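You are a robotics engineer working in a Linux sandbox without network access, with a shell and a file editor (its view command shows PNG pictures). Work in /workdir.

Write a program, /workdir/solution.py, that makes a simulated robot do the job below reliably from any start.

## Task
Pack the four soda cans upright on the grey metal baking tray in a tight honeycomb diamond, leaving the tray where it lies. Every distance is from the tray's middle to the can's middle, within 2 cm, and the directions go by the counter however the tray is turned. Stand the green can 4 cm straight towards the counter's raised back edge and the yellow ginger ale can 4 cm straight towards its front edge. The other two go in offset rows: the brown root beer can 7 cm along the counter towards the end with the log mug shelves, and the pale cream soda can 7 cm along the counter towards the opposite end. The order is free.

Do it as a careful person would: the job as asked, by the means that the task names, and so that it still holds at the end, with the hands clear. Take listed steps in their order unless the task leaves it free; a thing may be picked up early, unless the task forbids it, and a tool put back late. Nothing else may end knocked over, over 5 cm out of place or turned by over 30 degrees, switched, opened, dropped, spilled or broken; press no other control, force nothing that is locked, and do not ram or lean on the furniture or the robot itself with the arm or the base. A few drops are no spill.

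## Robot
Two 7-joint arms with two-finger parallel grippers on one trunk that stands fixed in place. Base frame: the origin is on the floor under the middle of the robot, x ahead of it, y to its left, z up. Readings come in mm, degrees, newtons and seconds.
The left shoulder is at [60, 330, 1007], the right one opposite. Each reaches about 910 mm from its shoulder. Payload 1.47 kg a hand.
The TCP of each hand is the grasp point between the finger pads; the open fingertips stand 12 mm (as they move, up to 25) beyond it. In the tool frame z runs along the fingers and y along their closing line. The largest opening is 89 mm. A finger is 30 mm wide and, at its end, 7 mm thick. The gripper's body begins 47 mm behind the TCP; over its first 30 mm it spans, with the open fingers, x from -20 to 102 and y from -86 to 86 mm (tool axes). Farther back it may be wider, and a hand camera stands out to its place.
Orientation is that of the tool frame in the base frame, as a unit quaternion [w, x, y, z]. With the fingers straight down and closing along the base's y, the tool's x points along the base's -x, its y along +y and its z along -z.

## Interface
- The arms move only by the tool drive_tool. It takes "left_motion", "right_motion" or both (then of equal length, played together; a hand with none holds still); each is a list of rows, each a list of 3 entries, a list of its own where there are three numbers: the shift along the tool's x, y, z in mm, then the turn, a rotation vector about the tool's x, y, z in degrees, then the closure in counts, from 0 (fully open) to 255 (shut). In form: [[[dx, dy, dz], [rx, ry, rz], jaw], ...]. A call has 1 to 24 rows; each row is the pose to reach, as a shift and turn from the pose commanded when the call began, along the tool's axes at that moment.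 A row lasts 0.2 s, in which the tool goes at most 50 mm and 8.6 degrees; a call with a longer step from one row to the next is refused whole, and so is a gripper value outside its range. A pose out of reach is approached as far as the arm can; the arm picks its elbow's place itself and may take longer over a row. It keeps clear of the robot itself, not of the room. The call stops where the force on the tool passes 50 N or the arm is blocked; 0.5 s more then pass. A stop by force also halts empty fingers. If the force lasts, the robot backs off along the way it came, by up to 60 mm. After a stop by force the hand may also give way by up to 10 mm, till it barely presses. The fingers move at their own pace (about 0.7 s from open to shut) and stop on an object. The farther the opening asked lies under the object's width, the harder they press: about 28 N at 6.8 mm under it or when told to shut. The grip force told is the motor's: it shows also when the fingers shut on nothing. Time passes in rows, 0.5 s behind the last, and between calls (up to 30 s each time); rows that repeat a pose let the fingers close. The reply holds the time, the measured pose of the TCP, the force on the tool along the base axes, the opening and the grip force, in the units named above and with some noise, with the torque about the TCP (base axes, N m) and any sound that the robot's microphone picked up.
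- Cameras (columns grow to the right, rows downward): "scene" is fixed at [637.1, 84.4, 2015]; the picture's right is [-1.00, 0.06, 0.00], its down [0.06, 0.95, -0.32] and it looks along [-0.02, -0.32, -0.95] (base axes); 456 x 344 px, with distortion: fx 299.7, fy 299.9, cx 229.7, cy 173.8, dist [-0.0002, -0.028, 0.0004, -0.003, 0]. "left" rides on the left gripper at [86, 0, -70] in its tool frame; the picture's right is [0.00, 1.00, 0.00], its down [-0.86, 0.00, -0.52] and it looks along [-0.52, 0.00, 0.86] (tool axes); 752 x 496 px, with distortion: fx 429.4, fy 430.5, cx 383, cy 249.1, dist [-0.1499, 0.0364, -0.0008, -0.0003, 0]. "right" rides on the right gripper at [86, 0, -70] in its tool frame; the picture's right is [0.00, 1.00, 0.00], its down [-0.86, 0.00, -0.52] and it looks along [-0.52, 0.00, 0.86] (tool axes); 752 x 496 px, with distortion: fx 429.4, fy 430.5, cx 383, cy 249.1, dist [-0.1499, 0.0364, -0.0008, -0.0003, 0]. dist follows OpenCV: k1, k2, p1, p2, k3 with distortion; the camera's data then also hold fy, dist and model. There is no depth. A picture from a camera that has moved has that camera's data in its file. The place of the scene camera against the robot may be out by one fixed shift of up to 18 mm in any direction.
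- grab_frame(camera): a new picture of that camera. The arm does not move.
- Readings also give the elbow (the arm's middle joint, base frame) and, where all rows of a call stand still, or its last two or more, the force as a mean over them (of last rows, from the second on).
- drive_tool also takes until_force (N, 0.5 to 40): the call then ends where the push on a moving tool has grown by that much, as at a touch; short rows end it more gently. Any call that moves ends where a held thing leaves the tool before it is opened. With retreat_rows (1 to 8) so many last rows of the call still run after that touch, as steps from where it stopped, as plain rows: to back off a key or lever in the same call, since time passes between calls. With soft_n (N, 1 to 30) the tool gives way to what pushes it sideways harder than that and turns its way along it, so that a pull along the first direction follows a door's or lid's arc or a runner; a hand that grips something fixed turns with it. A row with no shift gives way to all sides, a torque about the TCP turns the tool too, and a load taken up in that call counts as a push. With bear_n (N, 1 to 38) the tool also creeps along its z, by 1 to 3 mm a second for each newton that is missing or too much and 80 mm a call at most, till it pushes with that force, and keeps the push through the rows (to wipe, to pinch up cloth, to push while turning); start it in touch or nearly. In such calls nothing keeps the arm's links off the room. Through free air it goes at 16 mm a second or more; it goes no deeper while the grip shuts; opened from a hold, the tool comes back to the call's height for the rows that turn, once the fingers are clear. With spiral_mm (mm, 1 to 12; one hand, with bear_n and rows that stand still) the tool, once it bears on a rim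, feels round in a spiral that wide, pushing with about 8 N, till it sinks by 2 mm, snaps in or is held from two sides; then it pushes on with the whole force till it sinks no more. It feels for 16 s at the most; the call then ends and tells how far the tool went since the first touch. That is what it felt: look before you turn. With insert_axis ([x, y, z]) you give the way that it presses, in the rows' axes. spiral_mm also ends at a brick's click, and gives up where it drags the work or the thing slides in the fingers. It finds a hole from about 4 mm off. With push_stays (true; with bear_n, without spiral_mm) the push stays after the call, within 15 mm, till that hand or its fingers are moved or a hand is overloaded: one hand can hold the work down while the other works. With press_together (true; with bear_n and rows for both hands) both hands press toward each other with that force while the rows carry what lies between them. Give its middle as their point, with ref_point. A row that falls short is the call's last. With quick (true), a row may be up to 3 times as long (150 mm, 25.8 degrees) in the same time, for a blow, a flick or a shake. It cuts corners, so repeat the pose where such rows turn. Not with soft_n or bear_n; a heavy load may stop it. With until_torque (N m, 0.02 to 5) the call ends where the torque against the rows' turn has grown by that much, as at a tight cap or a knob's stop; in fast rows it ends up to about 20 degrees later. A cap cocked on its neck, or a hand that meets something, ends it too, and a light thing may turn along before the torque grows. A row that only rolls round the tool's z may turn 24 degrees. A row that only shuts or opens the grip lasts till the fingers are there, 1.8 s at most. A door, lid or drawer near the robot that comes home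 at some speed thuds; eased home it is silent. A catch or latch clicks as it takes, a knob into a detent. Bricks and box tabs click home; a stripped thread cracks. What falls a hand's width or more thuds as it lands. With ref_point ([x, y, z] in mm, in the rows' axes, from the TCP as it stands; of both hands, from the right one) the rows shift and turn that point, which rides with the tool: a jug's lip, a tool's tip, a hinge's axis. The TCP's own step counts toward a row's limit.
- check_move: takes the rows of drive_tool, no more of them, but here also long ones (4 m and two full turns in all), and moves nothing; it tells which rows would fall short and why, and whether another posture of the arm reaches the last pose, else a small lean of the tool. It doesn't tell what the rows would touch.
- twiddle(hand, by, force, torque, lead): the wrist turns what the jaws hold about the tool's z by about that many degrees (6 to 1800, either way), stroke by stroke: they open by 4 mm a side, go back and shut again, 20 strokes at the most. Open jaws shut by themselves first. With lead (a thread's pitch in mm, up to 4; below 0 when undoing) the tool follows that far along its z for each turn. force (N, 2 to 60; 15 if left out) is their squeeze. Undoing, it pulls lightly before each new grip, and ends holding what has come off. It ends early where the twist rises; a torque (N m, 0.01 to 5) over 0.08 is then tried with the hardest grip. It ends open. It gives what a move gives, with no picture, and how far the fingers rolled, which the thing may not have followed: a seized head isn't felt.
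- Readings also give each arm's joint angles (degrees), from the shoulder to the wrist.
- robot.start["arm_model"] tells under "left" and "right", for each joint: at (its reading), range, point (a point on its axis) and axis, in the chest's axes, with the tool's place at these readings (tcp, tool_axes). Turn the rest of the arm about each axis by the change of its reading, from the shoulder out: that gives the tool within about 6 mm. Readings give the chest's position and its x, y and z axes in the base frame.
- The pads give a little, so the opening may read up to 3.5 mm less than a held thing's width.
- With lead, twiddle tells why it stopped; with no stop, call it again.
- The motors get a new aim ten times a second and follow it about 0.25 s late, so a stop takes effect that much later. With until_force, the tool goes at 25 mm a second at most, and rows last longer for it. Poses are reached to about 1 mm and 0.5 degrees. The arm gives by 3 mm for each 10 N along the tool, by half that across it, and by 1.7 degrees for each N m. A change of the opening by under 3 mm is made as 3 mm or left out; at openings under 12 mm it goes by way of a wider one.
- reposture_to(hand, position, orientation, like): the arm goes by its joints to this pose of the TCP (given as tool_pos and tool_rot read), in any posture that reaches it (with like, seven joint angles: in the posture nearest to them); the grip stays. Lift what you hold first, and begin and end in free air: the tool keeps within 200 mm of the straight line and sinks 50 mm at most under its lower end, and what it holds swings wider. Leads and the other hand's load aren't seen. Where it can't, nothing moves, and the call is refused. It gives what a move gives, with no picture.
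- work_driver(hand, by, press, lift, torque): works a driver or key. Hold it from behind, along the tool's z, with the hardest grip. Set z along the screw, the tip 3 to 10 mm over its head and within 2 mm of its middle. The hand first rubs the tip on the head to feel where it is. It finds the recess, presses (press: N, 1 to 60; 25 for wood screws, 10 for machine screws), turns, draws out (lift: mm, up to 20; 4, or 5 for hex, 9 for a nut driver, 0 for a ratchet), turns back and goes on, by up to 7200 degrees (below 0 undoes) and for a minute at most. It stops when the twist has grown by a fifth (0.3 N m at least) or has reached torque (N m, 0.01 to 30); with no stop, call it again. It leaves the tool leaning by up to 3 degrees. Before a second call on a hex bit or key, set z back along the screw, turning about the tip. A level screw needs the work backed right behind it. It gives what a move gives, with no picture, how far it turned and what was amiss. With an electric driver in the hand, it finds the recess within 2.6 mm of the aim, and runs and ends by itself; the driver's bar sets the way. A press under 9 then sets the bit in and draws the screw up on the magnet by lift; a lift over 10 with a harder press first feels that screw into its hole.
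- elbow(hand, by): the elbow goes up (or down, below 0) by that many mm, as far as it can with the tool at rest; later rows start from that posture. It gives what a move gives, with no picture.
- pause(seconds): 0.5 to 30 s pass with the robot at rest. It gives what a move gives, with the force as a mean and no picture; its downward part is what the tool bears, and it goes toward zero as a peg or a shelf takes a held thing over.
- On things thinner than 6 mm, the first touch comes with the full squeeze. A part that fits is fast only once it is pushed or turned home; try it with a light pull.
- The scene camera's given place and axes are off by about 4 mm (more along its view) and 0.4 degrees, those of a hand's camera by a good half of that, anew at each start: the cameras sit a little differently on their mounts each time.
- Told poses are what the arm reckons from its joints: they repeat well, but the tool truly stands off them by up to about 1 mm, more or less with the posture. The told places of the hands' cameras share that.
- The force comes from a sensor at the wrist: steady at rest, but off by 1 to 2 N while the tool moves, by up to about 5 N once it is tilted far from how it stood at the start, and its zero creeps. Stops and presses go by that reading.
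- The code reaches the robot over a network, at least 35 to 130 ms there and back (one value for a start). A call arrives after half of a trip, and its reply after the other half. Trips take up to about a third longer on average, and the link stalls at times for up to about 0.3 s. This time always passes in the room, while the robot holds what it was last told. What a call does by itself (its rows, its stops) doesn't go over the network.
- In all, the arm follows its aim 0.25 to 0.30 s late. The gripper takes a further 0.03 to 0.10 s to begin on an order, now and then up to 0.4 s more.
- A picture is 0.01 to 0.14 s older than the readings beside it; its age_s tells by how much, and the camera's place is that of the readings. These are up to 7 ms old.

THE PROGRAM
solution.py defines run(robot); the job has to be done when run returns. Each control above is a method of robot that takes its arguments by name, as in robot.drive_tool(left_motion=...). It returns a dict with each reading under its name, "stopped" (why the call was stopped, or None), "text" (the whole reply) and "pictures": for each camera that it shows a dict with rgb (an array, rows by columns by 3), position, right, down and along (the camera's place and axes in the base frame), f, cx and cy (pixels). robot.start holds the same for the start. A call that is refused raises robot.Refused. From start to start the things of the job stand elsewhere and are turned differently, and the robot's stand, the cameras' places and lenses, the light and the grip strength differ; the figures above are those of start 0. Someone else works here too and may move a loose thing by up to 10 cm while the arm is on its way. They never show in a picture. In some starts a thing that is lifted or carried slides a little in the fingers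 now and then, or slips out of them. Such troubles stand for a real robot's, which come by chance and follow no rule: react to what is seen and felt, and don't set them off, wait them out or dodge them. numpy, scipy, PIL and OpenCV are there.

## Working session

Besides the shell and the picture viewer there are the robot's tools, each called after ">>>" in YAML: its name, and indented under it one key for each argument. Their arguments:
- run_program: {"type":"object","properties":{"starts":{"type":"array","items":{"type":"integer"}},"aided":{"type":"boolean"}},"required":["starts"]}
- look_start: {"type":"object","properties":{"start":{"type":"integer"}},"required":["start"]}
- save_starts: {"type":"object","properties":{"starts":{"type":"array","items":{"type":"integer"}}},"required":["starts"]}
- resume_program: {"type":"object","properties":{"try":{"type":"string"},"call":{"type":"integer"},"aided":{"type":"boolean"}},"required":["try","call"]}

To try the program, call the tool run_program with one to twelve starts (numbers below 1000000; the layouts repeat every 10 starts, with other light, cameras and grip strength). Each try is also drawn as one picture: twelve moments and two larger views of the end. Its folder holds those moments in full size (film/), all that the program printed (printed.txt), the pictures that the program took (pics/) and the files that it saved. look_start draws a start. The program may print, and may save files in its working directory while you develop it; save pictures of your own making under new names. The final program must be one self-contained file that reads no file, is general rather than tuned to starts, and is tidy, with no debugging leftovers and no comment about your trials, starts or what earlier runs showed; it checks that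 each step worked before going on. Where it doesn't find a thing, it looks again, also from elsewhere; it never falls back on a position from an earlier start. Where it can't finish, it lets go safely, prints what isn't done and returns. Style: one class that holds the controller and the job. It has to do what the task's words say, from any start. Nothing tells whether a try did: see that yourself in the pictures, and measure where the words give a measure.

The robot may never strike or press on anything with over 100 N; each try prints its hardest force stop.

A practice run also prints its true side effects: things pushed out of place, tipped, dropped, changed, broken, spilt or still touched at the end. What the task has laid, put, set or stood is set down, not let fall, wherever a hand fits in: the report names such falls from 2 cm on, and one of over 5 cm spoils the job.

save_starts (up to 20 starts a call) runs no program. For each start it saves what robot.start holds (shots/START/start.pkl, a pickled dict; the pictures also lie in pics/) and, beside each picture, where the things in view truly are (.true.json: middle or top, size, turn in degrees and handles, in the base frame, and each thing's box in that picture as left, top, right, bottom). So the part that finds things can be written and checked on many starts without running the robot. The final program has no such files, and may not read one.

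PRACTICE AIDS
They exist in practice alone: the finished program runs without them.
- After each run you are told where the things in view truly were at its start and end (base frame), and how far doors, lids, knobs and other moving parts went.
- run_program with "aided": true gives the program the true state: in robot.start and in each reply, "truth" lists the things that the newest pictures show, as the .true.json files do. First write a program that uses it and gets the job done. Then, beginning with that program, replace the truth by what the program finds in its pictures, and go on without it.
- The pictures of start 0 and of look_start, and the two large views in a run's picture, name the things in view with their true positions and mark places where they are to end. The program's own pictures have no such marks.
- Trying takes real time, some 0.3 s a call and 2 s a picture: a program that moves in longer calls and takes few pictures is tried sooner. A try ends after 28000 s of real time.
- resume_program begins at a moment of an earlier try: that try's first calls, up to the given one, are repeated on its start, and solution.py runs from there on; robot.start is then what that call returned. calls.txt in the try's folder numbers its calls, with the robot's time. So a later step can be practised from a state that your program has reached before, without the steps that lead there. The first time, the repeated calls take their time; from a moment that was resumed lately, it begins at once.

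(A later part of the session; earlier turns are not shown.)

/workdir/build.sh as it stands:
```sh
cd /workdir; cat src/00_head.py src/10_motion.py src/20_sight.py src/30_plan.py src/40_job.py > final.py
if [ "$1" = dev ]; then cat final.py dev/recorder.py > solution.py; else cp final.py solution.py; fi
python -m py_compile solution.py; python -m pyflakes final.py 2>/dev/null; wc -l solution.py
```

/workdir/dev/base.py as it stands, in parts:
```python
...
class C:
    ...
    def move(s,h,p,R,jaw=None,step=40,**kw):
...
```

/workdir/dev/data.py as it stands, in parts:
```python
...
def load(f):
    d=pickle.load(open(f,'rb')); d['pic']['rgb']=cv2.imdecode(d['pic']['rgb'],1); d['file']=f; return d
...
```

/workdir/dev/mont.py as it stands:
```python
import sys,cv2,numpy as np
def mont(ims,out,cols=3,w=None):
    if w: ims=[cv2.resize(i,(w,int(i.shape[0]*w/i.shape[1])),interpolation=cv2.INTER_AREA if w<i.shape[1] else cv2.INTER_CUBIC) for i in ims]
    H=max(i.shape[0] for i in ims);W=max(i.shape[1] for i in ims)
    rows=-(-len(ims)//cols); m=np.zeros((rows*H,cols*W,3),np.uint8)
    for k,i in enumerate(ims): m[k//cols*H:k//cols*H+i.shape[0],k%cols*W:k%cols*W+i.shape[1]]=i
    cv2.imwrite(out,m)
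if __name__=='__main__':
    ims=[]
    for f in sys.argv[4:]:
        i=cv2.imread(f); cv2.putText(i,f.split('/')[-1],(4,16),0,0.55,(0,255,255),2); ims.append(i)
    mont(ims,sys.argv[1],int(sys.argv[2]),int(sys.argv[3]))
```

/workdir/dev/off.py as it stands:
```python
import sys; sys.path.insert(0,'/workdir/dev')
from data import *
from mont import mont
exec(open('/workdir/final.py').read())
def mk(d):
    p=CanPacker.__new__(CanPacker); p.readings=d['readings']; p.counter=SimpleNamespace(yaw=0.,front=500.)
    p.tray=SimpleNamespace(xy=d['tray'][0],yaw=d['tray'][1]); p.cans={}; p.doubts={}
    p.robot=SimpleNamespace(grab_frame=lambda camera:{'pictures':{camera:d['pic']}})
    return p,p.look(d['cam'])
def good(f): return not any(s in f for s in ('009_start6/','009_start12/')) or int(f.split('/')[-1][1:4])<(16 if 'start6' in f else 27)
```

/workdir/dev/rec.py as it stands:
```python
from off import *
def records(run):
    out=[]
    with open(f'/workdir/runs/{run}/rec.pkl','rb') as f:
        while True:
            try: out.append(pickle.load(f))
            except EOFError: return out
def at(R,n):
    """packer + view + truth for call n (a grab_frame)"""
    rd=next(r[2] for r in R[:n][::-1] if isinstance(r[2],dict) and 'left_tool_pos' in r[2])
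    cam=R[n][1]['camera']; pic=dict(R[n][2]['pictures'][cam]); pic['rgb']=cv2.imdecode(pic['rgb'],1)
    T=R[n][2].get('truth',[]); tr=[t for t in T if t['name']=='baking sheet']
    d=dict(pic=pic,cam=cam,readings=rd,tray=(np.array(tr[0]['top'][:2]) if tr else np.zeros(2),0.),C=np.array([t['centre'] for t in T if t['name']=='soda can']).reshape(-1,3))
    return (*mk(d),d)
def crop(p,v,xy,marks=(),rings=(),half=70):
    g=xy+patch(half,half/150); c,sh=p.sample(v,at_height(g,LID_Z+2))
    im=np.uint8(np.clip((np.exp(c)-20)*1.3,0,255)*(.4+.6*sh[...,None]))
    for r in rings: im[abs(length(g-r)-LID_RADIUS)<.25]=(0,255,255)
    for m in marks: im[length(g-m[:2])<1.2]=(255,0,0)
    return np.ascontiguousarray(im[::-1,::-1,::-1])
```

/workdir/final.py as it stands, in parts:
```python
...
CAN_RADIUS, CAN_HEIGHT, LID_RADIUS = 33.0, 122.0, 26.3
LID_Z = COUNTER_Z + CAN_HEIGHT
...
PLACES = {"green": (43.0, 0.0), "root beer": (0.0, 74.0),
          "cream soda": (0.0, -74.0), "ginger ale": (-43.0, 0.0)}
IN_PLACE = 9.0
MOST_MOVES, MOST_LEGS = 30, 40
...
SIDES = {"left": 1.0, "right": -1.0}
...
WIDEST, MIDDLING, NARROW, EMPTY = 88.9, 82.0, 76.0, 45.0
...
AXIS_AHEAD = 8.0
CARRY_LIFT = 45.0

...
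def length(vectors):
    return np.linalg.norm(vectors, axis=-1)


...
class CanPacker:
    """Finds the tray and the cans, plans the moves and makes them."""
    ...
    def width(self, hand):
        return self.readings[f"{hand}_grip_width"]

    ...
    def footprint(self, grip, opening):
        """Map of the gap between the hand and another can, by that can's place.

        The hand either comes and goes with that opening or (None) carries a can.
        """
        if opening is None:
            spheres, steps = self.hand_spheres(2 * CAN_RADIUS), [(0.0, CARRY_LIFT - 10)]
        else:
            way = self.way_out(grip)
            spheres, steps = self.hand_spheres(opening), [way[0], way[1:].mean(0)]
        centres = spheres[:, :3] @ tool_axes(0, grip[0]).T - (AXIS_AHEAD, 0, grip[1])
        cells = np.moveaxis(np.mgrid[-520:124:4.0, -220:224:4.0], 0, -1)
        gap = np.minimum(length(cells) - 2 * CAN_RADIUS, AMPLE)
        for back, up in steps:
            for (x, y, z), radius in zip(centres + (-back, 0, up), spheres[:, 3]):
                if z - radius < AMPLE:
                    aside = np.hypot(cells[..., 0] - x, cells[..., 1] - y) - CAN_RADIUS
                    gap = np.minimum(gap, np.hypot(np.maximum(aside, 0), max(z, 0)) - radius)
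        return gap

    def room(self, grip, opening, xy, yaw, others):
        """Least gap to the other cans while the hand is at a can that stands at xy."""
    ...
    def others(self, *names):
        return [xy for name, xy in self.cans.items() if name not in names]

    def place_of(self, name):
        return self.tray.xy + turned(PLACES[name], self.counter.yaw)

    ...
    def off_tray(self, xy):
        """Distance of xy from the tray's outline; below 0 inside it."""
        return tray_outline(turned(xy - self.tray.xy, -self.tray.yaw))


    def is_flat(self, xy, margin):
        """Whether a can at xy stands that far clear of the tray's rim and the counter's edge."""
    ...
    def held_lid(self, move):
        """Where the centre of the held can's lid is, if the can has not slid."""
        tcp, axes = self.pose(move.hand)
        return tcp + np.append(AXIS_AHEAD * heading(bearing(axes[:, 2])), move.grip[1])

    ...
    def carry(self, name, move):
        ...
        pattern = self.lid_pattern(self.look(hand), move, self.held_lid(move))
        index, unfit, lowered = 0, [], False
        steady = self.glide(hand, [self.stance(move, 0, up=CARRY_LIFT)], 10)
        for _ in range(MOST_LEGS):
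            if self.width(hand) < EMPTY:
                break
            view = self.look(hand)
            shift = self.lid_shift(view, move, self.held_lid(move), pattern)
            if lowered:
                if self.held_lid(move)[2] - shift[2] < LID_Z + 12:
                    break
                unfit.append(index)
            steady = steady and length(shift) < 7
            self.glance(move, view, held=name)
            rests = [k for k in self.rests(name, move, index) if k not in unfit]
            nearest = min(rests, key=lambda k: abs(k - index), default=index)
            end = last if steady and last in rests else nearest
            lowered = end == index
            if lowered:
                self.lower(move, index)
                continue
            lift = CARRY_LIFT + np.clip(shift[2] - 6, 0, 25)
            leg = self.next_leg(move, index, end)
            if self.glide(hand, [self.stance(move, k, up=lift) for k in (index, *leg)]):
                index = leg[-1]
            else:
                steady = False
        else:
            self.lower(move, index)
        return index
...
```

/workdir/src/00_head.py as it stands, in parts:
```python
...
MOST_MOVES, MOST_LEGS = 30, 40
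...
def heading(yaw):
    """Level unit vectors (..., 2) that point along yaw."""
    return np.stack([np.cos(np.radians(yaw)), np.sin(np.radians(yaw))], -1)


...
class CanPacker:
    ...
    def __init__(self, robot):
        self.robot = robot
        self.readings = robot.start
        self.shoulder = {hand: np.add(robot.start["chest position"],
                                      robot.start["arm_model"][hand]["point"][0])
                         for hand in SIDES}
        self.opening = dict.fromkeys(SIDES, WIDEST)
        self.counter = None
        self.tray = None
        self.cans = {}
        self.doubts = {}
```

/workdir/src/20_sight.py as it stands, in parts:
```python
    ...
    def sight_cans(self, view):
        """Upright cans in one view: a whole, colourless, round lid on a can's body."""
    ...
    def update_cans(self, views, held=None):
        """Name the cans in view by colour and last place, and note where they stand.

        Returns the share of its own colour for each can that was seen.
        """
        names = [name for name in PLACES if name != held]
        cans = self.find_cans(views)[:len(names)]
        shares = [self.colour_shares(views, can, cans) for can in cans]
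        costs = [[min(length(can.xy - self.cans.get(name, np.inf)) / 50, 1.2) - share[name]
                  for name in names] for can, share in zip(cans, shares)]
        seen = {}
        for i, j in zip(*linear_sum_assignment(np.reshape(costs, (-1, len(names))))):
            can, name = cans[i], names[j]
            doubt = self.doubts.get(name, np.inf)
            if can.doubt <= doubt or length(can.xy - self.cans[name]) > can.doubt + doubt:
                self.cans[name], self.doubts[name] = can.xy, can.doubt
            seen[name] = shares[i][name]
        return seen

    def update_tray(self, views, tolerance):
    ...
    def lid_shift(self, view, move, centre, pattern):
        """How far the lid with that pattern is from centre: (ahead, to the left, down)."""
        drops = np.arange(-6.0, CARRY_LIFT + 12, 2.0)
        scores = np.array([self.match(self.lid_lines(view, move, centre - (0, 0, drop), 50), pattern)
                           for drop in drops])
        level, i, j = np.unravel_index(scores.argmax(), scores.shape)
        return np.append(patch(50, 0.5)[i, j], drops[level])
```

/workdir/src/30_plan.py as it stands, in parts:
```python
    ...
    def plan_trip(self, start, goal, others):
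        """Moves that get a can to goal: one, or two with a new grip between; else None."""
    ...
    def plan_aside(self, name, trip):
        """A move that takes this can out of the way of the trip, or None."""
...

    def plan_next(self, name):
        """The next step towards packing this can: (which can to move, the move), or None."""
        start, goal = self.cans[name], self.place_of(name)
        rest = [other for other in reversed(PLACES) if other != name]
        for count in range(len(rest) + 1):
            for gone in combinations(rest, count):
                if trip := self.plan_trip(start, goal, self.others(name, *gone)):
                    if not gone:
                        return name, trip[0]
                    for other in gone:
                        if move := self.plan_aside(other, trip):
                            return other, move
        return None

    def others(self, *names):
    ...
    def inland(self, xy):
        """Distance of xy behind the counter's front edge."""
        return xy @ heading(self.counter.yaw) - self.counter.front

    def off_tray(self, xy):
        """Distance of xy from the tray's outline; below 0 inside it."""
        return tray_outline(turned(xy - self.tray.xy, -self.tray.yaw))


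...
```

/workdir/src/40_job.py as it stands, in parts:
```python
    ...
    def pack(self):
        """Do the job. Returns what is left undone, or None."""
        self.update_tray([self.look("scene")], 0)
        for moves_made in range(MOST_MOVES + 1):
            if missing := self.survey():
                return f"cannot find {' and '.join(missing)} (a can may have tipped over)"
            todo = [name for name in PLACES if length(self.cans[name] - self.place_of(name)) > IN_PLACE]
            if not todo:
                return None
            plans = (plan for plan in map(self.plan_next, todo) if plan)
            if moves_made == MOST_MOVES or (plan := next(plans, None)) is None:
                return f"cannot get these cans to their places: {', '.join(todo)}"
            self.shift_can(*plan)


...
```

```bash
cd /workdir; grep -v -e update_cans -e glance -e survey runs/014_start53/log.txt | cut -c1-175 | awk '$1>145 && $1<200'; echo; grep -v -e update_cans -e glance -e survey runs/014_start58/log.txt | cut -c1-175 | awk '$1>165 && $1<215'; echo;  grep -v -e update_cans -e glance -e survey runs/014_start56/log.txt | cut -c1-175 | grep -e take -e shift_can
```

```text
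148 203 lid_shift [2.0, 0.0, 4.0] 88.4
149 206 take True ginger ale right (40, 40) [721.0, 106.0, 32.0] [752.0, -195.0, 0.0] [13.4, 39.5, 23.9, 82.7, -46.9, 13.6, 34.6]
152 208 lid_shift [0.0, 0.0, 0.0] 65.7
155 211 lid_shift [0.0, 0.0, 0.0] 65.7
158 213 lid_shift [0.0, 0.0, 0.0] 65.7
161 216 lid_shift [0.0, 0.0, 0.0] 65.7
164 219 lid_shift [5.0, 0.0, 46.0] 65.7
167 222 lid_shift [5.0, 1.0, 48.0] 65.7
170 225 lid_shift [5.0, 0.0, 48.0] 65.7
173 228 lid_shift [5.0, 0.0, 48.0] 65.7
176 230 lid_shift [6.0, 0.0, 46.0] 65.7
178 drive_tool STOP stopped in row 11 (right hand): the force on the tool changed by as much as was asked; the
179 234 lid_shift [4.0, 0.0, 46.0] 65.7
179 234 carry 5 23
183 240 shift_can None {ging:[725.0, 45.0] gree:[837.0, -196.0] root:[795.0, -121.0] crea:[796.0, -270.0]} err [2, 2, 2, 2] tray [795.0, -195.0] 0.0 true [[795.0, -195.0]]
191 254 lid_shift [0.0, 0.0, 2.0] 88.8
192 256 take True ginger ale right (40, 40) [725.0, 45.0, 24.0] [752.0, -195.0, 0.0] [4.6, 34.9, 28.6, 89.3, -62.2, 15.7, 52.0]
195 258 lid_shift [0.0, 0.0, 0.0] 65.7
198 262 lid_shift [0.0, 0.0, 0.0] 65.7

168 231 lid_shift [0.0, -0.0, 0.0] 88.8
169 233 take True ginger ale left (40, 40) [708.0, 302.0, 0.0] [757.0, 55.0, 0.0] [2.2, 11.5, -5.0, 122.1, -37.8, -4.6, 36.6]
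172 235 lid_shift [-0.0, 0.0, 0.0] 65.1
175 238 lid_shift [0.0, 1.0, 0.0] 65.1
178 241 lid_shift [0.0, 0.0, 0.0] 65.1
181 243 lid_shift [0.0, 0.0, 0.0] 65.1
184 246 lid_shift [0.0, -0.0, 0.0] 65.1
187 250 lid_shift [14.0, 2.0, 34.0] 50.7
189 drive_tool STOP stopped in row 3 (left hand): the held thing left the tool; the commanded pose is now the 
189 253 carry 10 18
192 256 shift_can None {gree:[843.0, 56.0] ging:[701.0, 149.0] root:[801.0, 130.0] crea:[801.0, -18.0]} err [1, 23, 2, 1] tray [800.0, 55.0] 0.0 true [[801.0, 54.0]]
200 269 lid_shift [0.0, -0.0, 0.0] 88.8
201 271 take True ginger ale left (40, 40) [718.0, 164.0, -8.0] [757.0, 55.0, 0.0] [2.6, 17.1, 7.4, 111.2, -60.6, 3.3, 59.9]
204 273 lid_shift [-0.0, 0.0, 0.0] 66.0
207 276 lid_shift [0.0, 0.0, 0.0] 66.0
210 278 lid_shift [0.0, 0.0, 0.0] 66.0
213 281 lid_shift [-0.0, 0.0, 0.0] 66.0

11 25 take True green right (55, 21) [720.0, -255.0, 24.0] [787.0, -90.0, 16.0] [32.6, 16.6, -31.2, 103.9, 37.2, 32.7, -45.3]
36 54 shift_can None {ging:[721.0, 300.0] gree:[788.0, -86.0] root:[606.0, -245.0] crea:[608.0, 305.0]} err [1, 4, 2, 1] tray [811.0, 30.0] 0.0 true [[812.0, 28.0]]
45 70 take True green left (40, 40) [788.0, -86.0, -24.0] [854.0, 30.0, -24.0] [19.0, 48.7, 16.8, 65.3, -39.3, 20.4, 31.6]
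61 90 shift_can None {ging:[721.0, 300.0] gree:[858.0, 26.0] root:[606.0, -244.0] crea:[608.0, 305.0]} err [1, 4, 3, 1] tray [811.0, 30.0] 0.0 true [[812.0, 28.0]]
70 107 take True root beer left (40, 40) [608.0, -248.0, -48.0] [811.0, 104.0, -8.0] [32.2, 38.9, 16.5, 83.3, -28.0, 9.8, 18.0]
110 152 shift_can None {ging:[721.0, 300.0] gree:[858.0, 26.0] root:[812.0, 103.0] crea:[608.0, 307.0]} err [1, 4, 2, 1] tray [811.0, 30.0] 0.0 true [[812.0, 28.0]]
119 169 take True cream soda right (40, 40) [605.0, 307.0, 48.0] [811.0, -44.0, 24.0] [41.6, 47.7, 11.2, 67.5, -22.2, 16.1, 16.2]
159 213 shift_can None {ging:[719.0, 302.0] gree:[858.0, 26.0] root:[812.0, 103.0] crea:[811.0, -42.0]} err [2, 4, 2, 3] tray [811.0, 30.0] 0.0 true [[812.0, 28.0]]
168 229 take True ginger ale left (40, 40) [722.0, 300.0, 0.0] [768.0, 30.0, 0.0] [3.8, 13.8, -5.7, 119.4, -33.0, -3.8, 32.6]
208 270 shift_can None {ging:[769.0, 29.0] gree:[858.0, 26.0] root:[812.0, 103.0] crea:[811.0, -42.0]} err [3, 4, 2, 3] tray [811.0, 30.0] 0.0 true [[812.0, 28.0]]
```

```bash
cd /workdir/dev; cat > t18.py <<'E'
from rec import *
R=records('014_start52')
ims=[]
for n in (41,270):
    p,v,d=at(R,n)
    print(n,v.eye.round(),d['C'].round())
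    for s in p.sight_cans(v): print(s.xy,round(s.score,2),round(s.doubt,1))
    g=min(d['C'],key=lambda c:length(c[:2]-(830,-8)))
    ss=[s.xy for s in p.sight_cans(v)]
    ims.append(crop(p,v,g[:2],marks=d['C'],rings=ss))
    ims.append(cv2.resize(d['pic']['rgb'][...,::-1],(456,301)))
cv2.imwrite('/tmp/a.png',np.vstack([np.hstack(ims[:2]),np.hstack(ims[2:])]))
E
python t18.py
```

```text
41 [ 812.  -18. 1190.] [[ 829.   -9.  975.]
 [ 709.  280.  971.]
 [ 579. -270.  971.]
 [ 579.  270.  971.]]
[828. -10.] 0.67 5.5
270 [ 715.  -11. 1192.] [[830.  -8. 975.]
 [744. -10. 975.]
 [784.  64. 975.]
 [787. -83. 975.]]
[744. -10.] 0.78 5.5
[784.  65.] 0.61 6.3
[830.  -7.] 0.6 6.6
[787. -83.] 0.55 6.3
```

View /tmp/a.png

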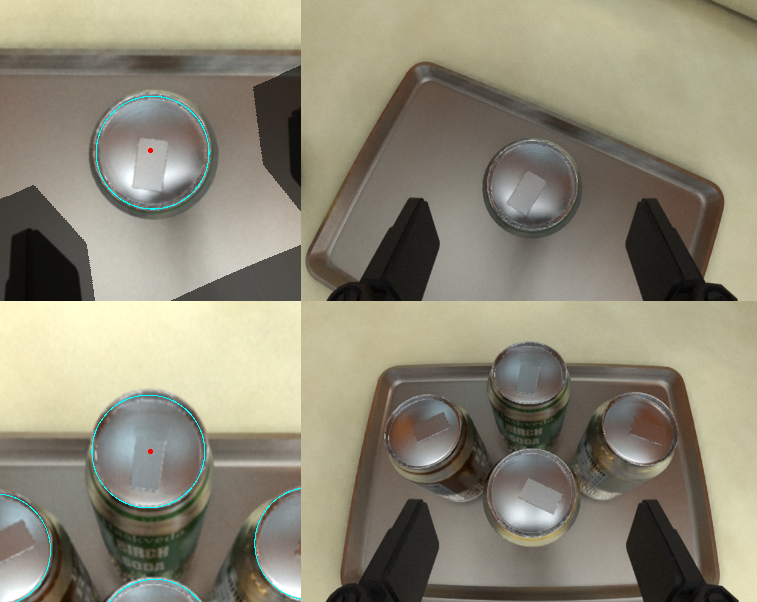

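```bash
cd /workdir; awk '$1>245 && $1<272' runs/014_start52/log.txt | grep -e glance -e survey | cut -c1-200; cd dev; cat > t18.py <<'E'
from rec import *
R=records('014_start52')
for n in range(250,268):
    if R[n][0]!='grab_frame': continue
    p,v,d=at(R,n)
    print(n,d['cam'],v.eye.round(),[(s.xy.tolist(),round(s.score,2),round(s.doubt,1)) for s in p.sight_cans(v)])
E
python t18.py
```

```text
249 326 survey [] {ging:[708.0, 17.0] root:[787.0, 62.0] gree:[828.0, -10.0] crea:[786.0, -83.0]} err [3, 4, 3, 1] tray [786.0, -10.0] 0.0 true [[787.0, -8.0]] namespace(yaw=np.float64(0.0), front=np.
252 330 glance {gree:0.83 ging:0.16 root:0.43 crea:0.66} {ging:[705.0, 19.0] root:[787.0, 62.0] gree:[828.0, -10.0] crea:[786.0, -83.0]} err [1, 4, 3, 1] tray [786.0, -10.0] 0.0 true [[787.0, -8.0]]
259 340 glance {gree:0.78 root:0.36} {ging:[705.0, 19.0] root:[787.0, 62.0] gree:[828.0, -10.0] crea:[786.0, -83.0]} err [1, 4, 3, 1] tray [786.0, -10.0] 0.0 true [[787.0, -8.0]]
262 343 glance {gree:0.60 root:0.37} {ging:[705.0, 19.0] root:[787.0, 62.0] gree:[840.0, -7.0] crea:[786.0, -83.0]} err [34, 4, 10, 1] tray [786.0, -10.0] 0.0 true [[787.0, -8.0]]
265 346 glance {root:0.36} {ging:[705.0, 19.0] root:[787.0, 62.0] gree:[840.0, -7.0] crea:[786.0, -83.0]} err [48, 4, 10, 1] tray [786.0, -10.0] 0.0 true [[787.0, -8.0]]
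251 right [ 682.    5. 1191.] [([831.0, -8.0], np.float64(0.69), np.float64(7.3)), ([705.0, 19.0], np.float64(0.68), np.float64(5.5)), ([784.0, 64.0], np.float64(0.54), np.float64(6.6)), ([787.0, -85.0], np.float64(0.49), np.float64(7.0))]
252 left [ 387.  214. 1520.] [([834.0, -11.0], np.float64(0.57), np.float64(16.1)), ([787.0, 61.0], np.float64(0.56), np.float64(14.4)), ([708.0, 17.0], np.float64(0.51), np.float64(13.3))]
254 right [ 699.   15. 1104.] []
256 right [ 699.   16. 1104.] []
258 right [ 700.   16. 1149.] [([830.0, -8.0], np.float64(0.7), np.float64(6.9))]
259 left [ 387.  214. 1520.] [([787.0, 61.0], np.float64(0.51), np.float64(14.4)), ([834.0, -11.0], np.float64(0.5), np.float64(16.1))]
261 right [ 723.   -6. 1148.] [([840.0, -7.0], np.float64(0.54), np.float64(6.2)), ([783.0, 64.0], np.float64(0.47), np.float64(5.9))]
262 left [ 387.  214. 1520.] [([787.0, 62.0], np.float64(0.55), np.float64(14.4)), ([835.0, -10.0], np.float64(0.51), np.float64(16.0))]
264 right [ 737.  -10. 1148.] [([831.0, -7.0], np.float64(0.48), np.float64(5.9)), ([784.0, 66.0], np.float64(0.47), np.float64(5.8))]
265 left [ 387.  214. 1520.] [([787.0, 62.0], np.float64(0.56), np.float64(14.4)), ([835.0, -11.0], np.float64(0.47), np.float64(16.1))]
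267 right [ 736.  -10. 1105.] []
```

```bash
cd /workdir/dev; cat > t19.py <<'E'
from rec import *
import glob,os,sys
for run in sorted(glob.glob('/workdir/runs/'+sys.argv[1]+'_start*')):
    name=os.path.basename(run); R=records(name); prev=None; rd=None; near=[]
    for n,(nm,kw,r) in enumerate(R):
        if isinstance(r,str): continue
        if 'left_tool_pos' in r: rd=r; near+= [np.array(r[h+'_tool_pos']) for h in SIDES]
        C=np.array([t['centre'] for t in r.get('truth',[]) if t['name']=='soda can'])
        if len(C)==4:
            if prev is not None:
                for a,b in zip(prev,C):
                    if length(a-b)>3 and min(length(q-a) for q in near)>75: print(name,n,a,b)
            prev=C; near=near[-2:]
E
python t19.py '01[34]'
```

```text
014_start58 190 [728. 157. 978.] [720. 163. 975.]
```

```bash
cd /workdir/dev; cat simplan.py off.py; cat data.py | head -40; nproc
```

```text
import sys,json,time,numpy as np
src=open('src/00_head.py').read()+"class P:\n"+open('src/30_plan.py').read()
exec(src)
def make(i,rng=None):
    t=json.load(open(f'shots/{i}/pics/000_scene.true.json'))['things']
    p=planner
    p.tray=SimpleNamespace(xy=np.array(t[1]['top'][:2]),yaw=0.)
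    p.counter=SimpleNamespace(yaw=0.,front=550. if i==2 else 500.)
    p.cans={n:np.array(t[k]['centre'][:2]) for n,k in (('green',0),('root beer',3),('cream soda',4),('ginger ale',2))}
    return p
planner=P(); planner.shoulder={'left':np.array([60,330,1007.]),'right':np.array([60,-330,1007.])}
def solve(p,verbose=True):
    for step in range(16):
        todo=[n for n in PLACES if length(p.cans[n]-p.place_of(n))>IN_PLACE]
        if not todo: return step
        t=time.time(); n,m=p.plan_next(todo[0])
        if m is None: print('   STUCK',n,p.cans,p.tray); return -1
        o=p.others(n)
        if verbose: print(f'   {n:11s} {m.hand:5s} {m.grip} {m.path[0].round()} -> {m.path[-1].round()} final={length(m.goal-p.place_of(n))<1} cost {m.cost:.1f} gaps {p.room(m.grip,NARROW,m.path[[0,-1],:2],m.path[[0,-1],2],o).round()} {p.room(m.grip,None,m.path[:,:2],m.path[:,2],o).min():.0f} len {length(np.diff(m.path[:,:2],axis=0)).sum():.0f} {time.time()-t:.1f}s')
        p.cans[n]=m.goal
    print('   LOOP'); return -2
if __name__=='__main__':
    for i in range(10):
        p=make(i); print(i,p.tray.xy); solve(p)
import sys; sys.path.insert(0,'/workdir/dev')
from data import *
from mont import mont
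exec(open('/workdir/final.py').read())
def mk(d):
    p=CanPacker.__new__(CanPacker); p.readings=d['readings']; p.counter=SimpleNamespace(yaw=0.,front=500.)
    p.tray=SimpleNamespace(xy=d['tray'][0],yaw=d['tray'][1]); p.cans={}; p.doubts={}
    p.robot=SimpleNamespace(grab_frame=lambda camera:{'pictures':{camera:d['pic']}})
    return p,p.look(d['cam'])
def good(f): return not any(s in f for s in ('009_start6/','009_start12/')) or int(f.split('/')[-1][1:4])<(16 if 'start6' in f else 27)
import pickle,glob,cv2,numpy as np
def load(f):
    d=pickle.load(open(f,'rb')); d['pic']['rgb']=cv2.imdecode(d['pic']['rgb'],1); d['file']=f; return d
def files(pat,runs='00[89]_*'): return sorted(glob.glob(f'/workdir/runs/{runs}/d*_{pat}.pkl'))
2
```

```bash
cd /workdir; python - <<'E'
import re
def sub(f,a,b):
    s=open(f).read(); assert s.count(a)==1,(f,a,s.count(a)); open(f,'w').write(s.replace(a,b))
sub('src/00_head.py','CARRY_LIFT = 45.0','CARRY_LIFT = 36.0')
sub('src/00_head.py','IN_PLACE = 9.0','IN_PLACE = 10.0')
sub('src/30_plan.py','[(0.0, CARRY_LIFT - 10)]','[(0.0, CARRY_LIFT - 5)]')
sub('src/30_plan.py','''-self.tray.yaw))


    def is_flat''','''-self.tray.yaw))

    def is_flat''')
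sub('src/20_sight.py','''            can, name = cans[i], names[j]
            doubt = self.doubts.get(name, np.inf)
            if can.doubt <= doubt or length(can.xy - self.cans[name]) > can.doubt + doubt:
                self.cans[name], self.doubts[name] = can.xy, can.doubt
            seen[name] = shares[i][name]
        return seen
''','''            self.note_can(names[j], cans[i], leeway=6 if held else 0)
            seen[names[j]] = shares[i][names[j]]
        return seen

    def note_can(self, name, can, leeway):
        """Take a sighting that is better or shows a move; average one that is as good."""
        known, doubt = self.cans.get(name, np.inf), self.doubts.get(name, np.inf)
        if can.doubt + leeway < doubt - 1.5 or length(can.xy - known) > can.doubt + doubt + leeway:
            self.cans[name], self.doubts[name] = can.xy, can.doubt + leeway
        elif can.doubt + leeway < doubt + 1.5:
            self.cans[name] = (known + can.xy) / 2
''')
sub('src/20_sight.py','drops = np.arange(-6.0, CARRY_LIFT + 12, 2.0)','drops = np.arange(-6.0, CARRY_LIFT + 22, 2.0)')
sub('src/40_job.py','''            if lowered:
                if self.held_lid(move)[2] - shift[2] < LID_Z + 12:
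                    break
                unfit.append(index)
            steady = steady and length(shift) < 7
''','''            standing = self.held_lid(move)[2] - shift[2] < LID_Z + 12
            if standing and (lowered or self.width(hand) < 2 * CAN_RADIUS - 5):
                break
            if lowered:
                unfit.append(index)
            steady = steady and length(shift[:2]) < 6 and shift[2] < move.grip[1] / 3
''')
sub('src/40_job.py','np.clip(shift[2] - 6, 0, 25)','np.clip(shift[2] - 3, 0, 28)')
E
sh build.sh dev
cat > dev/simplan.py <<'E'
import sys,json,time
exec(open('/workdir/final.py').read())
p=CanPacker.__new__(CanPacker); p.shoulder={'left':np.array([60,330,1007.]),'right':np.array([60,-330,1007.])}
def make(i):
    t=json.load(open(f'/workdir/shots/{i}/pics/000_scene.true.json'))['things']
    p.tray=SimpleNamespace(xy=np.array(t[1]['top'][:2]),yaw=0.)
    p.counter=SimpleNamespace(yaw=0.,front=550. if i==2 else 500.)
    p.cans={n:np.array(t[k]['centre'][:2]) for n,k in (('green',0),('root beer',3),('cream soda',4),('ginger ale',2))}
def solve(verbose=True):
    for step in range(16):
        todo=[n for n in PLACES if length(p.cans[n]-p.place_of(n))>IN_PLACE]
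        if not todo: return step
        t=time.time(); plan=next((q for q in map(p.plan_next,todo) if q),None)
        if plan is None: print('   STUCK',todo,p.cans,p.tray); return -1
        n,m=plan; o=p.others(n)
        if verbose: print(f'   {n:11s} {m.hand:5s} {m.grip} {m.path[0].round()} -> {m.path[-1].round()} cost {m.cost:.1f} gaps {p.room(m.grip,NARROW,m.path[[0,-1],:2],m.path[[0,-1],2],o).round()} {p.room(m.grip,None,m.path[:,:2],m.path[:,2],o).min():.0f} {time.time()-t:.1f}s')
        p.cans[n]=m.goal
    print('   LOOP'); return -2
if __name__=='__main__':
    for i in range(10):
        make(i); print(i,p.tray.xy); solve()
E
python dev/simplan.py
```

```text
848 solution.py
0 [ 819. -131.]
   green       right (50, 21) [ 720. -408.  -32.] -> [ 862. -131.   16.] cost 18.3 gaps [14. 22.] 22 2.3s
   root beer   right (40, 40) [ 599. -410.   -8.] -> [819. -57. -16.] cost 5.6 gaps [22. 18.] 17 0.1s
   cream soda  right (40, 40) [602. 165.  40.] -> [ 819. -205.   24.] cost 4.0 gaps [22. 19.] 17 0.2s
   ginger ale  right (40, 40) [720. 152.  32.] -> [ 776. -131.    0.] cost 9.1 gaps [22.  9.] 12 0.0s
1 [871. 119.]
   green       left  (30, 44) [ 720. -183.  -72.] -> [914. 119.  -8.] cost 7.4 gaps [22. 22.] 22 0.1s
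   root beer   left  (40, 40) [ 598. -209.  -40.] -> [871. 193. -16.] cost 4.8 gaps [22. 18.] 17 0.1s
   cream soda  left  (30, 44) [613. 381.   0.] -> [871.  45.   8.] cost 10.1 gaps [22. 13.] 14 0.2s
   ginger ale  left  (40, 40) [720. 377.   0.] -> [828. 119.   0.] cost 8.9 gaps [22.  9.] 12 0.0s
2 [786. -10.]
   green       right (50, 21) [ 701. -272.   32.] -> [829. -10.  24.] cost 19.4 gaps [14. 22.] 22 0.1s
   root beer   left  (40, 40) [ 579. -270.  -48.] -> [786.  64. -16.] cost 4.7 gaps [22. 18.] 17 0.1s
   cream soda  right (40, 40) [579. 270.  48.] -> [786. -84.  24.] cost 4.3 gaps [22. 19.] 17 0.2s
   ginger ale  left  (40, 40) [709. 280.  -8.] -> [743. -10.   0.] cost 9.6 gaps [22.  9.] 12 0.1s
3 [ 795. -195.]
   green       right (35, 43) [ 720. -456.  -72.] -> [ 838. -195.    8.] cost 10.7 gaps [13. 22.] 21 0.1s
   root beer   right (40, 40) [ 600. -469.  -16.] -> [ 795. -121.  -16.] cost 5.2 gaps [22. 18.] 17 0.2s
   cream soda  right (40, 40) [627.  99.  32.] -> [ 795. -269.   24.] cost 4.0 gaps [22. 19.] 17 0.2s
   ginger ale  right (40, 40) [720. 104.  32.] -> [ 752. -195.    0.] cost 9.0 gaps [22.  9.] 12 0.1s
4 [762.  23.]
   green       right (50, 37) [ 720. -245.   40.] -> [805.  23.  24.] cost 11.6 gaps [11. 22.] 22 0.1s
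   root beer   left  (40, 40) [ 590. -235.  -48.] -> [762.  97. -16.] cost 3.9 gaps [22. 18.] 17 0.1s
   cream soda  right (40, 40) [580. 296.  48.] -> [762. -51.  24.] cost 3.5 gaps [22. 19.] 17 0.1s
   ginger ale  left  (40, 40) [720. 315.   0.] -> [719.  23.   0.] cost 9.6 gaps [22.  9.] 12 0.1s
5 [763.  26.]
   green       right (50, 37) [ 720. -255.   40.] -> [806.  26.  24.] cost 12.1 gaps [11. 22.] 22 0.1s
   root beer   left  (40, 40) [ 590. -245.  -48.] -> [763. 100. -16.] cost 4.0 gaps [22. 18.] 17 0.1s
   cream soda  right (40, 40) [595. 310.  48.] -> [763. -48.  24.] cost 3.6 gaps [22. 19.] 17 0.2s
   ginger ale  left  (40, 40) [731. 294.  -8.] -> [720.  26.   0.] cost 9.4 gaps [22.  9.] 12 0.0s
6 [812.  28.]
   green       right (55, 21) [ 720. -259.    8.] -> [788. -92.  16.] cost 15.7 gaps [14. 22.] 22 0.2s
   green       left  (40, 40) [788. -92. -32.] -> [855.  28. -24.] cost 1.3 gaps [22. 22.] 22 0.0s
   root beer   left  (40, 40) [ 607. -247.  -48.] -> [812. 102. -16.] cost 4.1 gaps [22. 18.] 17 0.1s
   cream soda  right (40, 40) [607. 306.  48.] -> [812. -46.  24.] cost 3.6 gaps [22. 19.] 17 0.1s
   ginger ale  left  (40, 40) [720. 301.   0.] -> [769.  28.   0.] cost 9.3 gaps [22.  9.] 12 0.0s
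7 [ 730. -175.]
   green       right (40, 40) [ 720. -459.  -72.] -> [ 773. -175.    8.] cost 7.1 gaps [22. 22.] 22 0.1s
   root beer   right (40, 40) [ 591. -485.  -16.] -> [ 730. -101.  -16.] cost 5.5 gaps [22. 18.] 17 0.1s
   cream soda  right (40, 40) [590.  91.  40.] -> [ 730. -249.   24.] cost 3.6 gaps [22. 19.] 17 0.1s
   ginger ale  right (40, 40) [720. 101.  32.] -> [ 687. -175.    0.] cost 9.2 gaps [22.  9.] 12 0.1s
8 [801.  54.]
   green       right (30, 44) [ 720. -242.   64.] -> [844.  54.  16.] cost 19.0 gaps [ 6. 22.] 13 0.1s
   root beer   left  (45, 38) [ 590. -232.  -48.] -> [801. 128. -24.] cost 4.8 gaps [22. 19.] 17 0.1s
   cream soda  right (40, 40) [590. 308.  48.] -> [801. -20.  24.] cost 3.4 gaps [22. 19.] 17 0.1s
   ginger ale  left  (40, 40) [709. 302.   0.] -> [758.  54.   0.] cost 9.0 gaps [22.  9.] 12 0.0s
9 [ 762. -223.]
   green       right (55, 36) [ 720. -497.  -48.] -> [ 805. -223.    8.] cost 9.6 gaps [16. 22.] 22 0.1s
   root beer   right (40, 40) [ 590. -487.  -16.] -> [ 762. -149.  -16.] cost 4.9 gaps [22. 18.] 17 0.1s
   cream soda  right (40, 40) [590.  53.  32.] -> [ 762. -297.   24.] cost 4.0 gaps [22. 19.] 17 0.1s
   ginger ale  right (40, 40) [698.  41.  24.] -> [ 719. -223.    0.] cost 8.8 gaps [22.  9.] 12 0.0s
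```

```bash
cd /workdir; cat > dev/t20.py <<'E'
from simplan import *
import simplan
P=dict(PLACES); PLACES.clear(); PLACES.update({k:P[k] for k in ('root beer','green','cream soda','ginger ale')})
for i in range(10):
    make(i); print(i,p.tray.xy); solve()
E
cd dev; python t20.py | grep -v -e ginger -e cream
```

```text
0 [ 819. -131.]
   root beer   right (40, 40) [ 599. -410.   -8.] -> [819. -57.  16.] cost 3.3 gaps [22. 22.] 22 2.7s
   green       right (35, 43) [ 720. -408.   -8.] -> [ 862. -131.   48.] cost 14.3 gaps [22.  7.] 10 0.2s
1 [871. 119.]
   root beer   left  (40, 40) [ 598. -209.  -40.] -> [871. 193.  -8.] cost 4.0 gaps [22. 22.] 22 0.2s
   root beer   left  (35, 43) [871. 193.   0.] -> [919. 239.   8.] cost 2.2 gaps [22. 22.] 22 1.0s
   root beer   left  (35, 43) [919. 239.   8.] -> [871. 193.   0.] cost 2.2 gaps [22. 22.] 22 0.0s
   root beer   left  (35, 43) [871. 193.   0.] -> [919. 239.   8.] cost 2.2 gaps [22. 22.] 22 0.8s
   root beer   left  (35, 43) [919. 239.   8.] -> [871. 193.   0.] cost 2.2 gaps [22. 22.] 22 0.0s
   root beer   left  (35, 43) [871. 193.   0.] -> [919. 239.   8.] cost 2.2 gaps [22. 22.] 22 1.1s
   root beer   left  (35, 43) [919. 239.   8.] -> [871. 193.   0.] cost 2.2 gaps [22. 22.] 22 0.0s
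   root beer   left  (35, 43) [871. 193.   0.] -> [919. 239.   8.] cost 2.2 gaps [22. 22.] 22 0.9s
   root beer   left  (35, 43) [919. 239.   8.] -> [871. 193.   0.] cost 2.2 gaps [22. 22.] 22 0.0s
   root beer   left  (35, 43) [871. 193.   0.] -> [919. 239.   8.] cost 2.2 gaps [22. 22.] 22 0.8s
   root beer   left  (35, 43) [919. 239.   8.] -> [871. 193.   0.] cost 2.2 gaps [22. 22.] 22 0.0s
   root beer   left  (35, 43) [871. 193.   0.] -> [919. 239.   8.] cost 2.2 gaps [22. 22.] 22 0.8s
   root beer   left  (35, 43) [919. 239.   8.] -> [871. 193.   0.] cost 2.2 gaps [22. 22.] 22 0.0s
   root beer   left  (35, 43) [871. 193.   0.] -> [919. 239.   8.] cost 2.2 gaps [22. 22.] 22 0.8s
   root beer   left  (35, 43) [919. 239.   8.] -> [871. 193.   0.] cost 2.2 gaps [22. 22.] 22 0.0s
   root beer   left  (35, 43) [871. 193.   0.] -> [919. 239.   8.] cost 2.2 gaps [22. 22.] 22 0.8s
   LOOP
2 [786. -10.]
   root beer   right (40, 40) [ 579. -270.    8.] -> [786.  64.  24.] cost 3.8 gaps [22. 22.] 22 0.2s
   green       right (35, 43) [ 701. -272.    8.] -> [829. -10.  56.] cost 12.5 gaps [22.  8.] 11 0.1s
3 [ 795. -195.]
   root beer   right (40, 40) [ 600. -469.  -16.] -> [ 795. -121.   16.] cost 3.3 gaps [22. 22.] 22 0.2s
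   green       right (40, 40) [ 720. -456.   -8.] -> [ 838. -195.   56.] cost 13.4 gaps [22.  8.] 11 0.1s
4 [762.  23.]
   root beer   right (40, 40) [ 590. -235.    8.] -> [762.  97.  32.] cost 3.1 gaps [22. 22.] 22 0.1s
   green       right (35, 43) [ 720. -245.    8.] -> [805.  23.  64.] cost 10.2 gaps [22. 11.] 13 0.0s
5 [763.  26.]
   root beer   right (40, 40) [ 590. -245.    8.] -> [763. 100.  32.] cost 3.2 gaps [22. 22.] 22 0.2s
   green       right (35, 43) [ 720. -255.    8.] -> [806.  26.  64.] cost 10.6 gaps [22. 11.] 13 0.1s
6 [812.  28.]
   root beer   left  (40, 40) [ 607. -247.  -48.] -> [812. 102.  -8.] cost 3.4 gaps [22. 22.] 22 0.2s
   green       right (30, 44) [ 720. -259.    8.] -> [855.  28.  48.] cost 17.1 gaps [22.  7.] 10 0.2s
7 [ 730. -175.]
   root beer   right (40, 40) [ 591. -485.  -16.] -> [ 730. -101.   16.] cost 3.3 gaps [22. 22.] 22 0.1s
   green       right (40, 40) [ 720. -459.   -8.] -> [ 773. -175.   72.] cost 8.8 gaps [22. 15.] 16 0.1s
8 [801.  54.]
   root beer   left  (40, 40) [ 590. -232.  -48.] -> [801. 128.  -8.] cost 3.5 gaps [22. 22.] 22 0.1s
   green       right (30, 44) [ 720. -242.    8.] -> [844.  54.  48.] cost 16.8 gaps [22.  7.] 10 0.1s
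9 [ 762. -223.]
   root beer   right (40, 40) [ 590. -487.  -16.] -> [ 762. -149.   16.] cost 3.1 gaps [22. 22.] 22 0.1s
   green       right (40, 40) [ 720. -497.  -16.] -> [ 805. -223.   64.] cost 11.4 gaps [22. 11.] 13 0.1s
```

```bash
cd /workdir; python - <<'E'
def sub(f,a,b):
    s=open(f).read(); assert s.count(a)==1,(f,a,s.count(a)); open(f,'w').write(s.replace(a,b))
sub('src/30_plan.py','''    def plan_next(self, name):
        """The next step towards packing this can: (which can to move, the move), or None."""
        start, goal = self.cans[name], self.place_of(name)
        rest = [other for other in reversed(PLACES) if other != name]
        for count in range(len(rest) + 1):
            for gone in combinations(rest, count):
                if trip := self.plan_trip(start, goal, self.others(name, *gone)):
                    if not gone:
                        return name, trip[0]
                    for other in gone:
                        if move := self.plan_aside(other, trip):
                            return other, move
        return None
''','''    def plan_for(self, name):
        """The next step towards packing this can: (which can to move, the move), or None."""
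        start, goal = self.cans[name], self.place_of(name)
        rest = [other for other in reversed(PLACES) if other != name]
        for count in range(len(rest) + 1):
            for gone in combinations(rest, count):
                if trip := self.plan_trip(start, goal, self.others(name, *gone)):
                    if not gone:
                        return name, trip[0]
                    for other in gone:
                        if move := self.plan_aside(other, trip):
                            return other, move
        return None

    def plan_next(self, todo):
        """The next step of the job, or None. A can that was begun on is seen through."""
        for name in sorted(todo, key=lambda name: name != self.begun):
            if plan := self.plan_for(name):
                self.begun = name
                return plan
        return None
''')
sub('src/00_head.py','''        self.doubts = {}
''','''        self.doubts = {}
        self.begun = None
''')
sub('src/40_job.py','''            plans = (plan for plan in map(self.plan_next, todo) if plan)
            if moves_made == MOST_MOVES or (plan := next(plans, None)) is None:
''','''            if moves_made == MOST_MOVES or (plan := self.plan_next(todo)) is None:
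''')
sub('dev/simplan.py',"next((q for q in map(p.plan_next,todo) if q),None)","p.plan_next(todo)")
sub('dev/simplan.py',"def make(i):\n","def make(i):\n    p.begun=None\n")
sub('dev/simplan.py',"def solve(verbose=True):\n    for step in range(16):","def solve(verbose=True,most=24):\n    for step in range(most):")
sub('dev/simplan.py',"    print('   LOOP'); return -2","    if most==24: print('   LOOP',p.cans,p.tray)\n    return -2")
E
sh build.sh dev; cat > dev/t21.py <<'E'
from simplan import *
import collections
def perturb(seed):
    rng=np.random.default_rng(seed); i=seed%10; make(i); stage=rng.choice([0,0,0,1,2,3]); solve(False,stage)
    for _ in range(200):
        d=heading(rng.uniform(0,360))*rng.uniform(40,100); what=rng.choice(list(PLACES)+['tray'])
        cans=dict(p.cans); tray=p.tray.xy
        if what=='tray':
            on=[n for n in cans if p.off_tray(cans[n])<0]; p.tray.xy=tray+d
            for n in on: p.cans[n]=cans[n]+d
        else: p.cans[what]=cans[what]+d
        C=list(p.cans.values())
        ok=all(length(a-b)>68 for a,b in combinations(C,2)) and all(abs(p.off_tray(c)+6)>39 and p.inland(c)>28 for c in C) and p.inland(p.tray.xy)>135
        if ok: return stage,what,d.round()
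        p.cans=cans; p.tray.xy=tray
if __name__=='__main__':
    res=collections.Counter()
    for seed in range(int(sys.argv[1]),int(sys.argv[2])):
        info=perturb(seed); t=time.time(); r=solve(False); res[r]+=1
        if r<0 or r>8: print(seed,info,r,round(time.time()-t))
    print(sorted(res.items()))
E
cd dev; export OMP_NUM_THREADS=1; (timeout 550 python t21.py 0 150 > /tmp/p1.txt &  timeout 550 python t21.py 150 300 > /tmp/p2.txt; wait); cat /tmp/p1.txt /tmp/p2.txt | sed 's/array//g; s/np.str_//g; s/np.int64//g' | cut -c1-260
```

```text
856 solution.py
   STUCK ['green', 'cream soda'] {'green': ([ 720., -183.]), 'root beer': ([926.68046033, 174.38449078]), 'cream soda': ([613., 381.]), 'ginger ale': ([883.68046033, 100.38449078])} namespace(xy=([926.68046033, 100.38449078]), yaw=0.0)
1 ((0), ('tray'), ([ 56., -19.])) -1 10
   STUCK ['green'] {'green': ([ 720., -183.]), 'root beer': ([914.18454326, 213.46066424]), 'cream soda': ([914.18454326,  65.46066424]), 'ginger ale': ([871.18454326, 139.46066424])} namespace(xy=([914.18454326, 139.46066424]), yaw=0.0)
11 ((0), ('tray'), ([43., 20.])) -1 7
   STUCK ['cream soda'] {'green': ([987.20678801, 152.15289415]), 'root beer': ([944.20678801, 226.15289415]), 'cream soda': ([613., 381.]), 'ginger ale': ([901.20678801, 152.15289415])} namespace(xy=([944.20678801, 152.15289415]), yaw=0.0)
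31 ((1), ('tray'), ([73., 33.])) -1 4
   STUCK ['green'] {'green': ([ 892.60936314, -243.3524961 ]), 'root beer': ([892.60936314,  94.6475039 ]), 'cream soda': ([892.60936314, -53.3524961 ]), 'ginger ale': ([849.60936314,  20.6475039 ])} namespace(xy=([892.60936314,  20.6475039 ]), yaw=0.0)
76 ((1), ('tray'), ([81., -7.])) -1 6
[(-1, 4), (1, 12), (2, 29), (3, 29), (4, 68), (5, 8)]
[(1, 11), (2, 31), (3, 28), (4, 71), (5, 9)]
```

```bash
cd /workdir; cat >> dev/recorder.py <<'E'

import os
_pn = CanPacker.plan_next
def pn(self, todo):
    self.k = getattr(self, 'k', 0) + 1
    here = os.getcwd()
    fake = open('/workdir/dev/fake.txt').read().split() if os.path.exists('/workdir/dev/fake.txt') else []
    if any(here.endswith('start' + s) for s in fake):
        if self.k == 1: self.cans['green'] = self.cans['green'] + (70, -50)
        if self.k == 3: self.cans['root beer'] = self.cans['root beer'] + (0, 45)
        if self.k == 5:
            for n in self.cans:
                if self.off_tray(self.cans[n]) < 0: self.cans[n] = self.cans[n] + (-30, -70)
            self.tray.xy = self.tray.xy + (-30, -70)
    print('cwd', here, self.k, file=self.robot.log)
    return _pn(self, todo)
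CanPacker.plan_next = pn
E
echo "70 74" > dev/fake.txt; sh build.sh dev
```

```text
873 solution.py
```

>>> run_program:
  starts: [52,53,58,70,74]
  aided: true

```text
start 52: the program ran to its end; ended at 221 s after 195 calls; force stops 0; side effects: none; picture: runs/015_start52/film.png
truly, at the start (base frame, mm): soda can middle [701.0, -272.0, 971.0], turned -82.0 degrees; baking sheet top [786.0, -10.0, 914.0], turned 90.0 degrees; soda can middle [709.0, 280.0, 971.0], turned 0.0 degrees; soda can middle [579.0, -270.0, 971.0], turned 0.0 degrees; soda can middle [579.0, 270.0, 971.0], turned 0.0 degrees
truly, at the end (base frame, mm): soda can middle [829.0, -10.0, 975.0], turned -93.0 degrees; baking sheet top [786.0, -10.0, 914.0], turned 90.0 degrees; soda can middle [742.0, -11.0, 975.0], turned 8.0 degrees; soda can middle [784.0, 65.0, 975.0], turned 29.0 degrees; soda can middle [788.0, -84.0, 975.0], turned -21.0 degrees
truly, parts that move: sideboard right drawer slides from 0 (shut) to 384 (open) mm: 0 at the start, 0 to 0 on the way, 0 at the end; sideboard left drawer slides from 0 (shut) to 384 (open) mm: 0 at the start, 0 to 0 on the way, 0 at the end; coffee cabinet right drawer slides from 0 (shut) to 384 (open) mm: 0 at the start, 0 to 0 on the way, 0 at the end
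All four cans stand in their places.

start 53: the program ran to its end; ended at 225 s after 192 calls; force stops 0; side effects: none; picture: runs/015_start53/film.png
truly, at the start (base frame, mm): soda can middle [720.0, -456.0, 971.0], turned 0.0 degrees; baking sheet top [795.0, -195.0, 914.0], turned 90.0 degrees; soda can middle [720.0, 104.0, 971.0], turned 0.0 degrees; soda can middle [600.0, -469.0, 971.0], turned -178.0 degrees; soda can middle [627.0, 99.0, 971.0], turned 176.0 degrees
truly, at the end (base frame, mm): soda can middle [836.0, -195.0, 975.0], turned 81.0 degrees; baking sheet top [795.0, -195.0, 914.0], turned 90.0 degrees; soda can middle [751.0, -195.0, 975.0], turned -23.0 degrees; soda can middle [794.0, -122.0, 975.0], turned -177.0 degrees; soda can middle [794.0, -271.0, 975.0], turned 168.0 degrees
truly, parts that move: sideboard right drawer slides from 0 (shut) to 384 (open) mm: 0 at the start, 0 to 0 on the way, 0 at the end; sideboard left drawer slides from 0 (shut) to 384 (open) mm: 0 at the start, 0 to 0 on the way, 0 at the end
All four cans stand in their places.

start 58: the program ran to its end; ended at 273 s after 228 calls; force stops 0; side effects: none; picture: runs/015_start58/film.png
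truly, at the start (base frame, mm): soda can middle [720.0, -242.0, 971.0], turned 0.0 degrees; baking sheet top [801.0, 54.0, 914.0], turned 90.0 degrees; soda can middle [709.0, 302.0, 971.0], turned -172.0 degrees; soda can middle [590.0, -232.0, 971.0], turned 0.0 degrees; soda can middle [590.0, 308.0, 971.0], turned 0.0 degrees
truly, at the end (base frame, mm): soda can middle [844.0, 54.0, 975.0], turned -52.0 degrees; baking sheet top [801.0, 54.0, 914.0], turned 90.0 degrees; soda can middle [758.0, 54.0, 975.0], turned -171.0 degrees; soda can middle [801.0, 128.0, 975.0], turned 25.0 degrees; soda can middle [801.0, -19.0, 975.0], turned -23.0 degrees
truly, parts that move: sideboard left drawer slides from 0 (shut) to 384 (open) mm: 0 at the start, 0 to 0 on the way, 0 at the end; sideboard right drawer slides from 0 (shut) to 384 (open) mm: 0 at the start, 0 to 0 on the way, 0 at the end; coffee cabinet right drawer slides from 0 (shut) to 384 (open) mm: 0 at the start, 0 to 0 on the way, 0 at the end
All four cans stand in their places.

start 70: the program ran to its end; ended at 282 s after 226 calls; force stops 0; side effects: none; picture: runs/015_start70/film.png
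truly, at the start (base frame, mm): soda can middle [720.0, -408.0, 971.0], turned 0.0 degrees; baking sheet top [819.0, -131.0, 914.0], turned 90.0 degrees; soda can middle [720.0, 152.0, 971.0], turned 0.0 degrees; soda can middle [599.0, -410.0, 971.0], turned -9.0 degrees; soda can middle [602.0, 165.0, 971.0], turned -8.0 degrees
truly, at the end (base frame, mm): soda can middle [867.0, -131.0, 975.0], turned 57.0 degrees; baking sheet top [819.0, -131.0, 914.0], turned 90.0 degrees; soda can middle [778.0, -132.0, 975.0], turned -32.0 degrees; soda can middle [819.0, -57.0, 975.0], turned -16.0 degrees; soda can middle [821.0, -205.0, 975.0], turned -40.0 degrees
truly, parts that move: sideboard right drawer slides from 0 (shut) to 384 (open) mm: 0 at the start, 0 to 0 on the way, 0 at the end; sideboard left drawer slides from 0 (shut) to 384 (open) mm: 0 at the start, 0 to 0 on the way, 0 at the end; coffee cabinet right drawer slides from 0 (shut) to 384 (open) mm: 0 at the start, 0 to 0 on the way, 0 at the end
All four cans stand in their places.

start 74: the program ran to its end; ended at 254 s after 222 calls; force stops 0; side effects: none; picture: runs/015_start74/film.png
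truly, at the start (base frame, mm): soda can middle [720.0, -245.0, 971.0], turned 0.0 degrees; baking sheet top [762.0, 23.0, 914.0], turned 90.0 degrees; soda can middle [720.0, 315.0, 971.0], turned 0.0 degrees; soda can middle [590.0, -235.0, 971.0], turned 0.0 degrees; soda can middle [580.0, 296.0, 971.0], turned -97.0 degrees
truly, at the end (base frame, mm): soda can middle [803.0, 26.0, 975.0], turned -20.0 degrees; soda can middle [720.0, 24.0, 975.0], turned 0.0 degrees; soda can middle [761.0, 97.0, 975.0], turned 29.0 degrees; soda can middle [763.0, -48.0, 975.0], turned -124.0 degrees
truly, parts that move: sideboard right drawer slides from 0 (shut) to 384 (open) mm: 0 at the start, 0 to 0 on the way, 0 at the end; sideboard left drawer slides from 0 (shut) to 384 (open) mm: 0 at the start, 0 to 0 on the way, 0 at the end; coffee cabinet right drawer slides from 0 (shut) to 384 (open) mm: 0 at the start, 0 to 0 on the way, 0 at the end
All four cans stand in their places.
```

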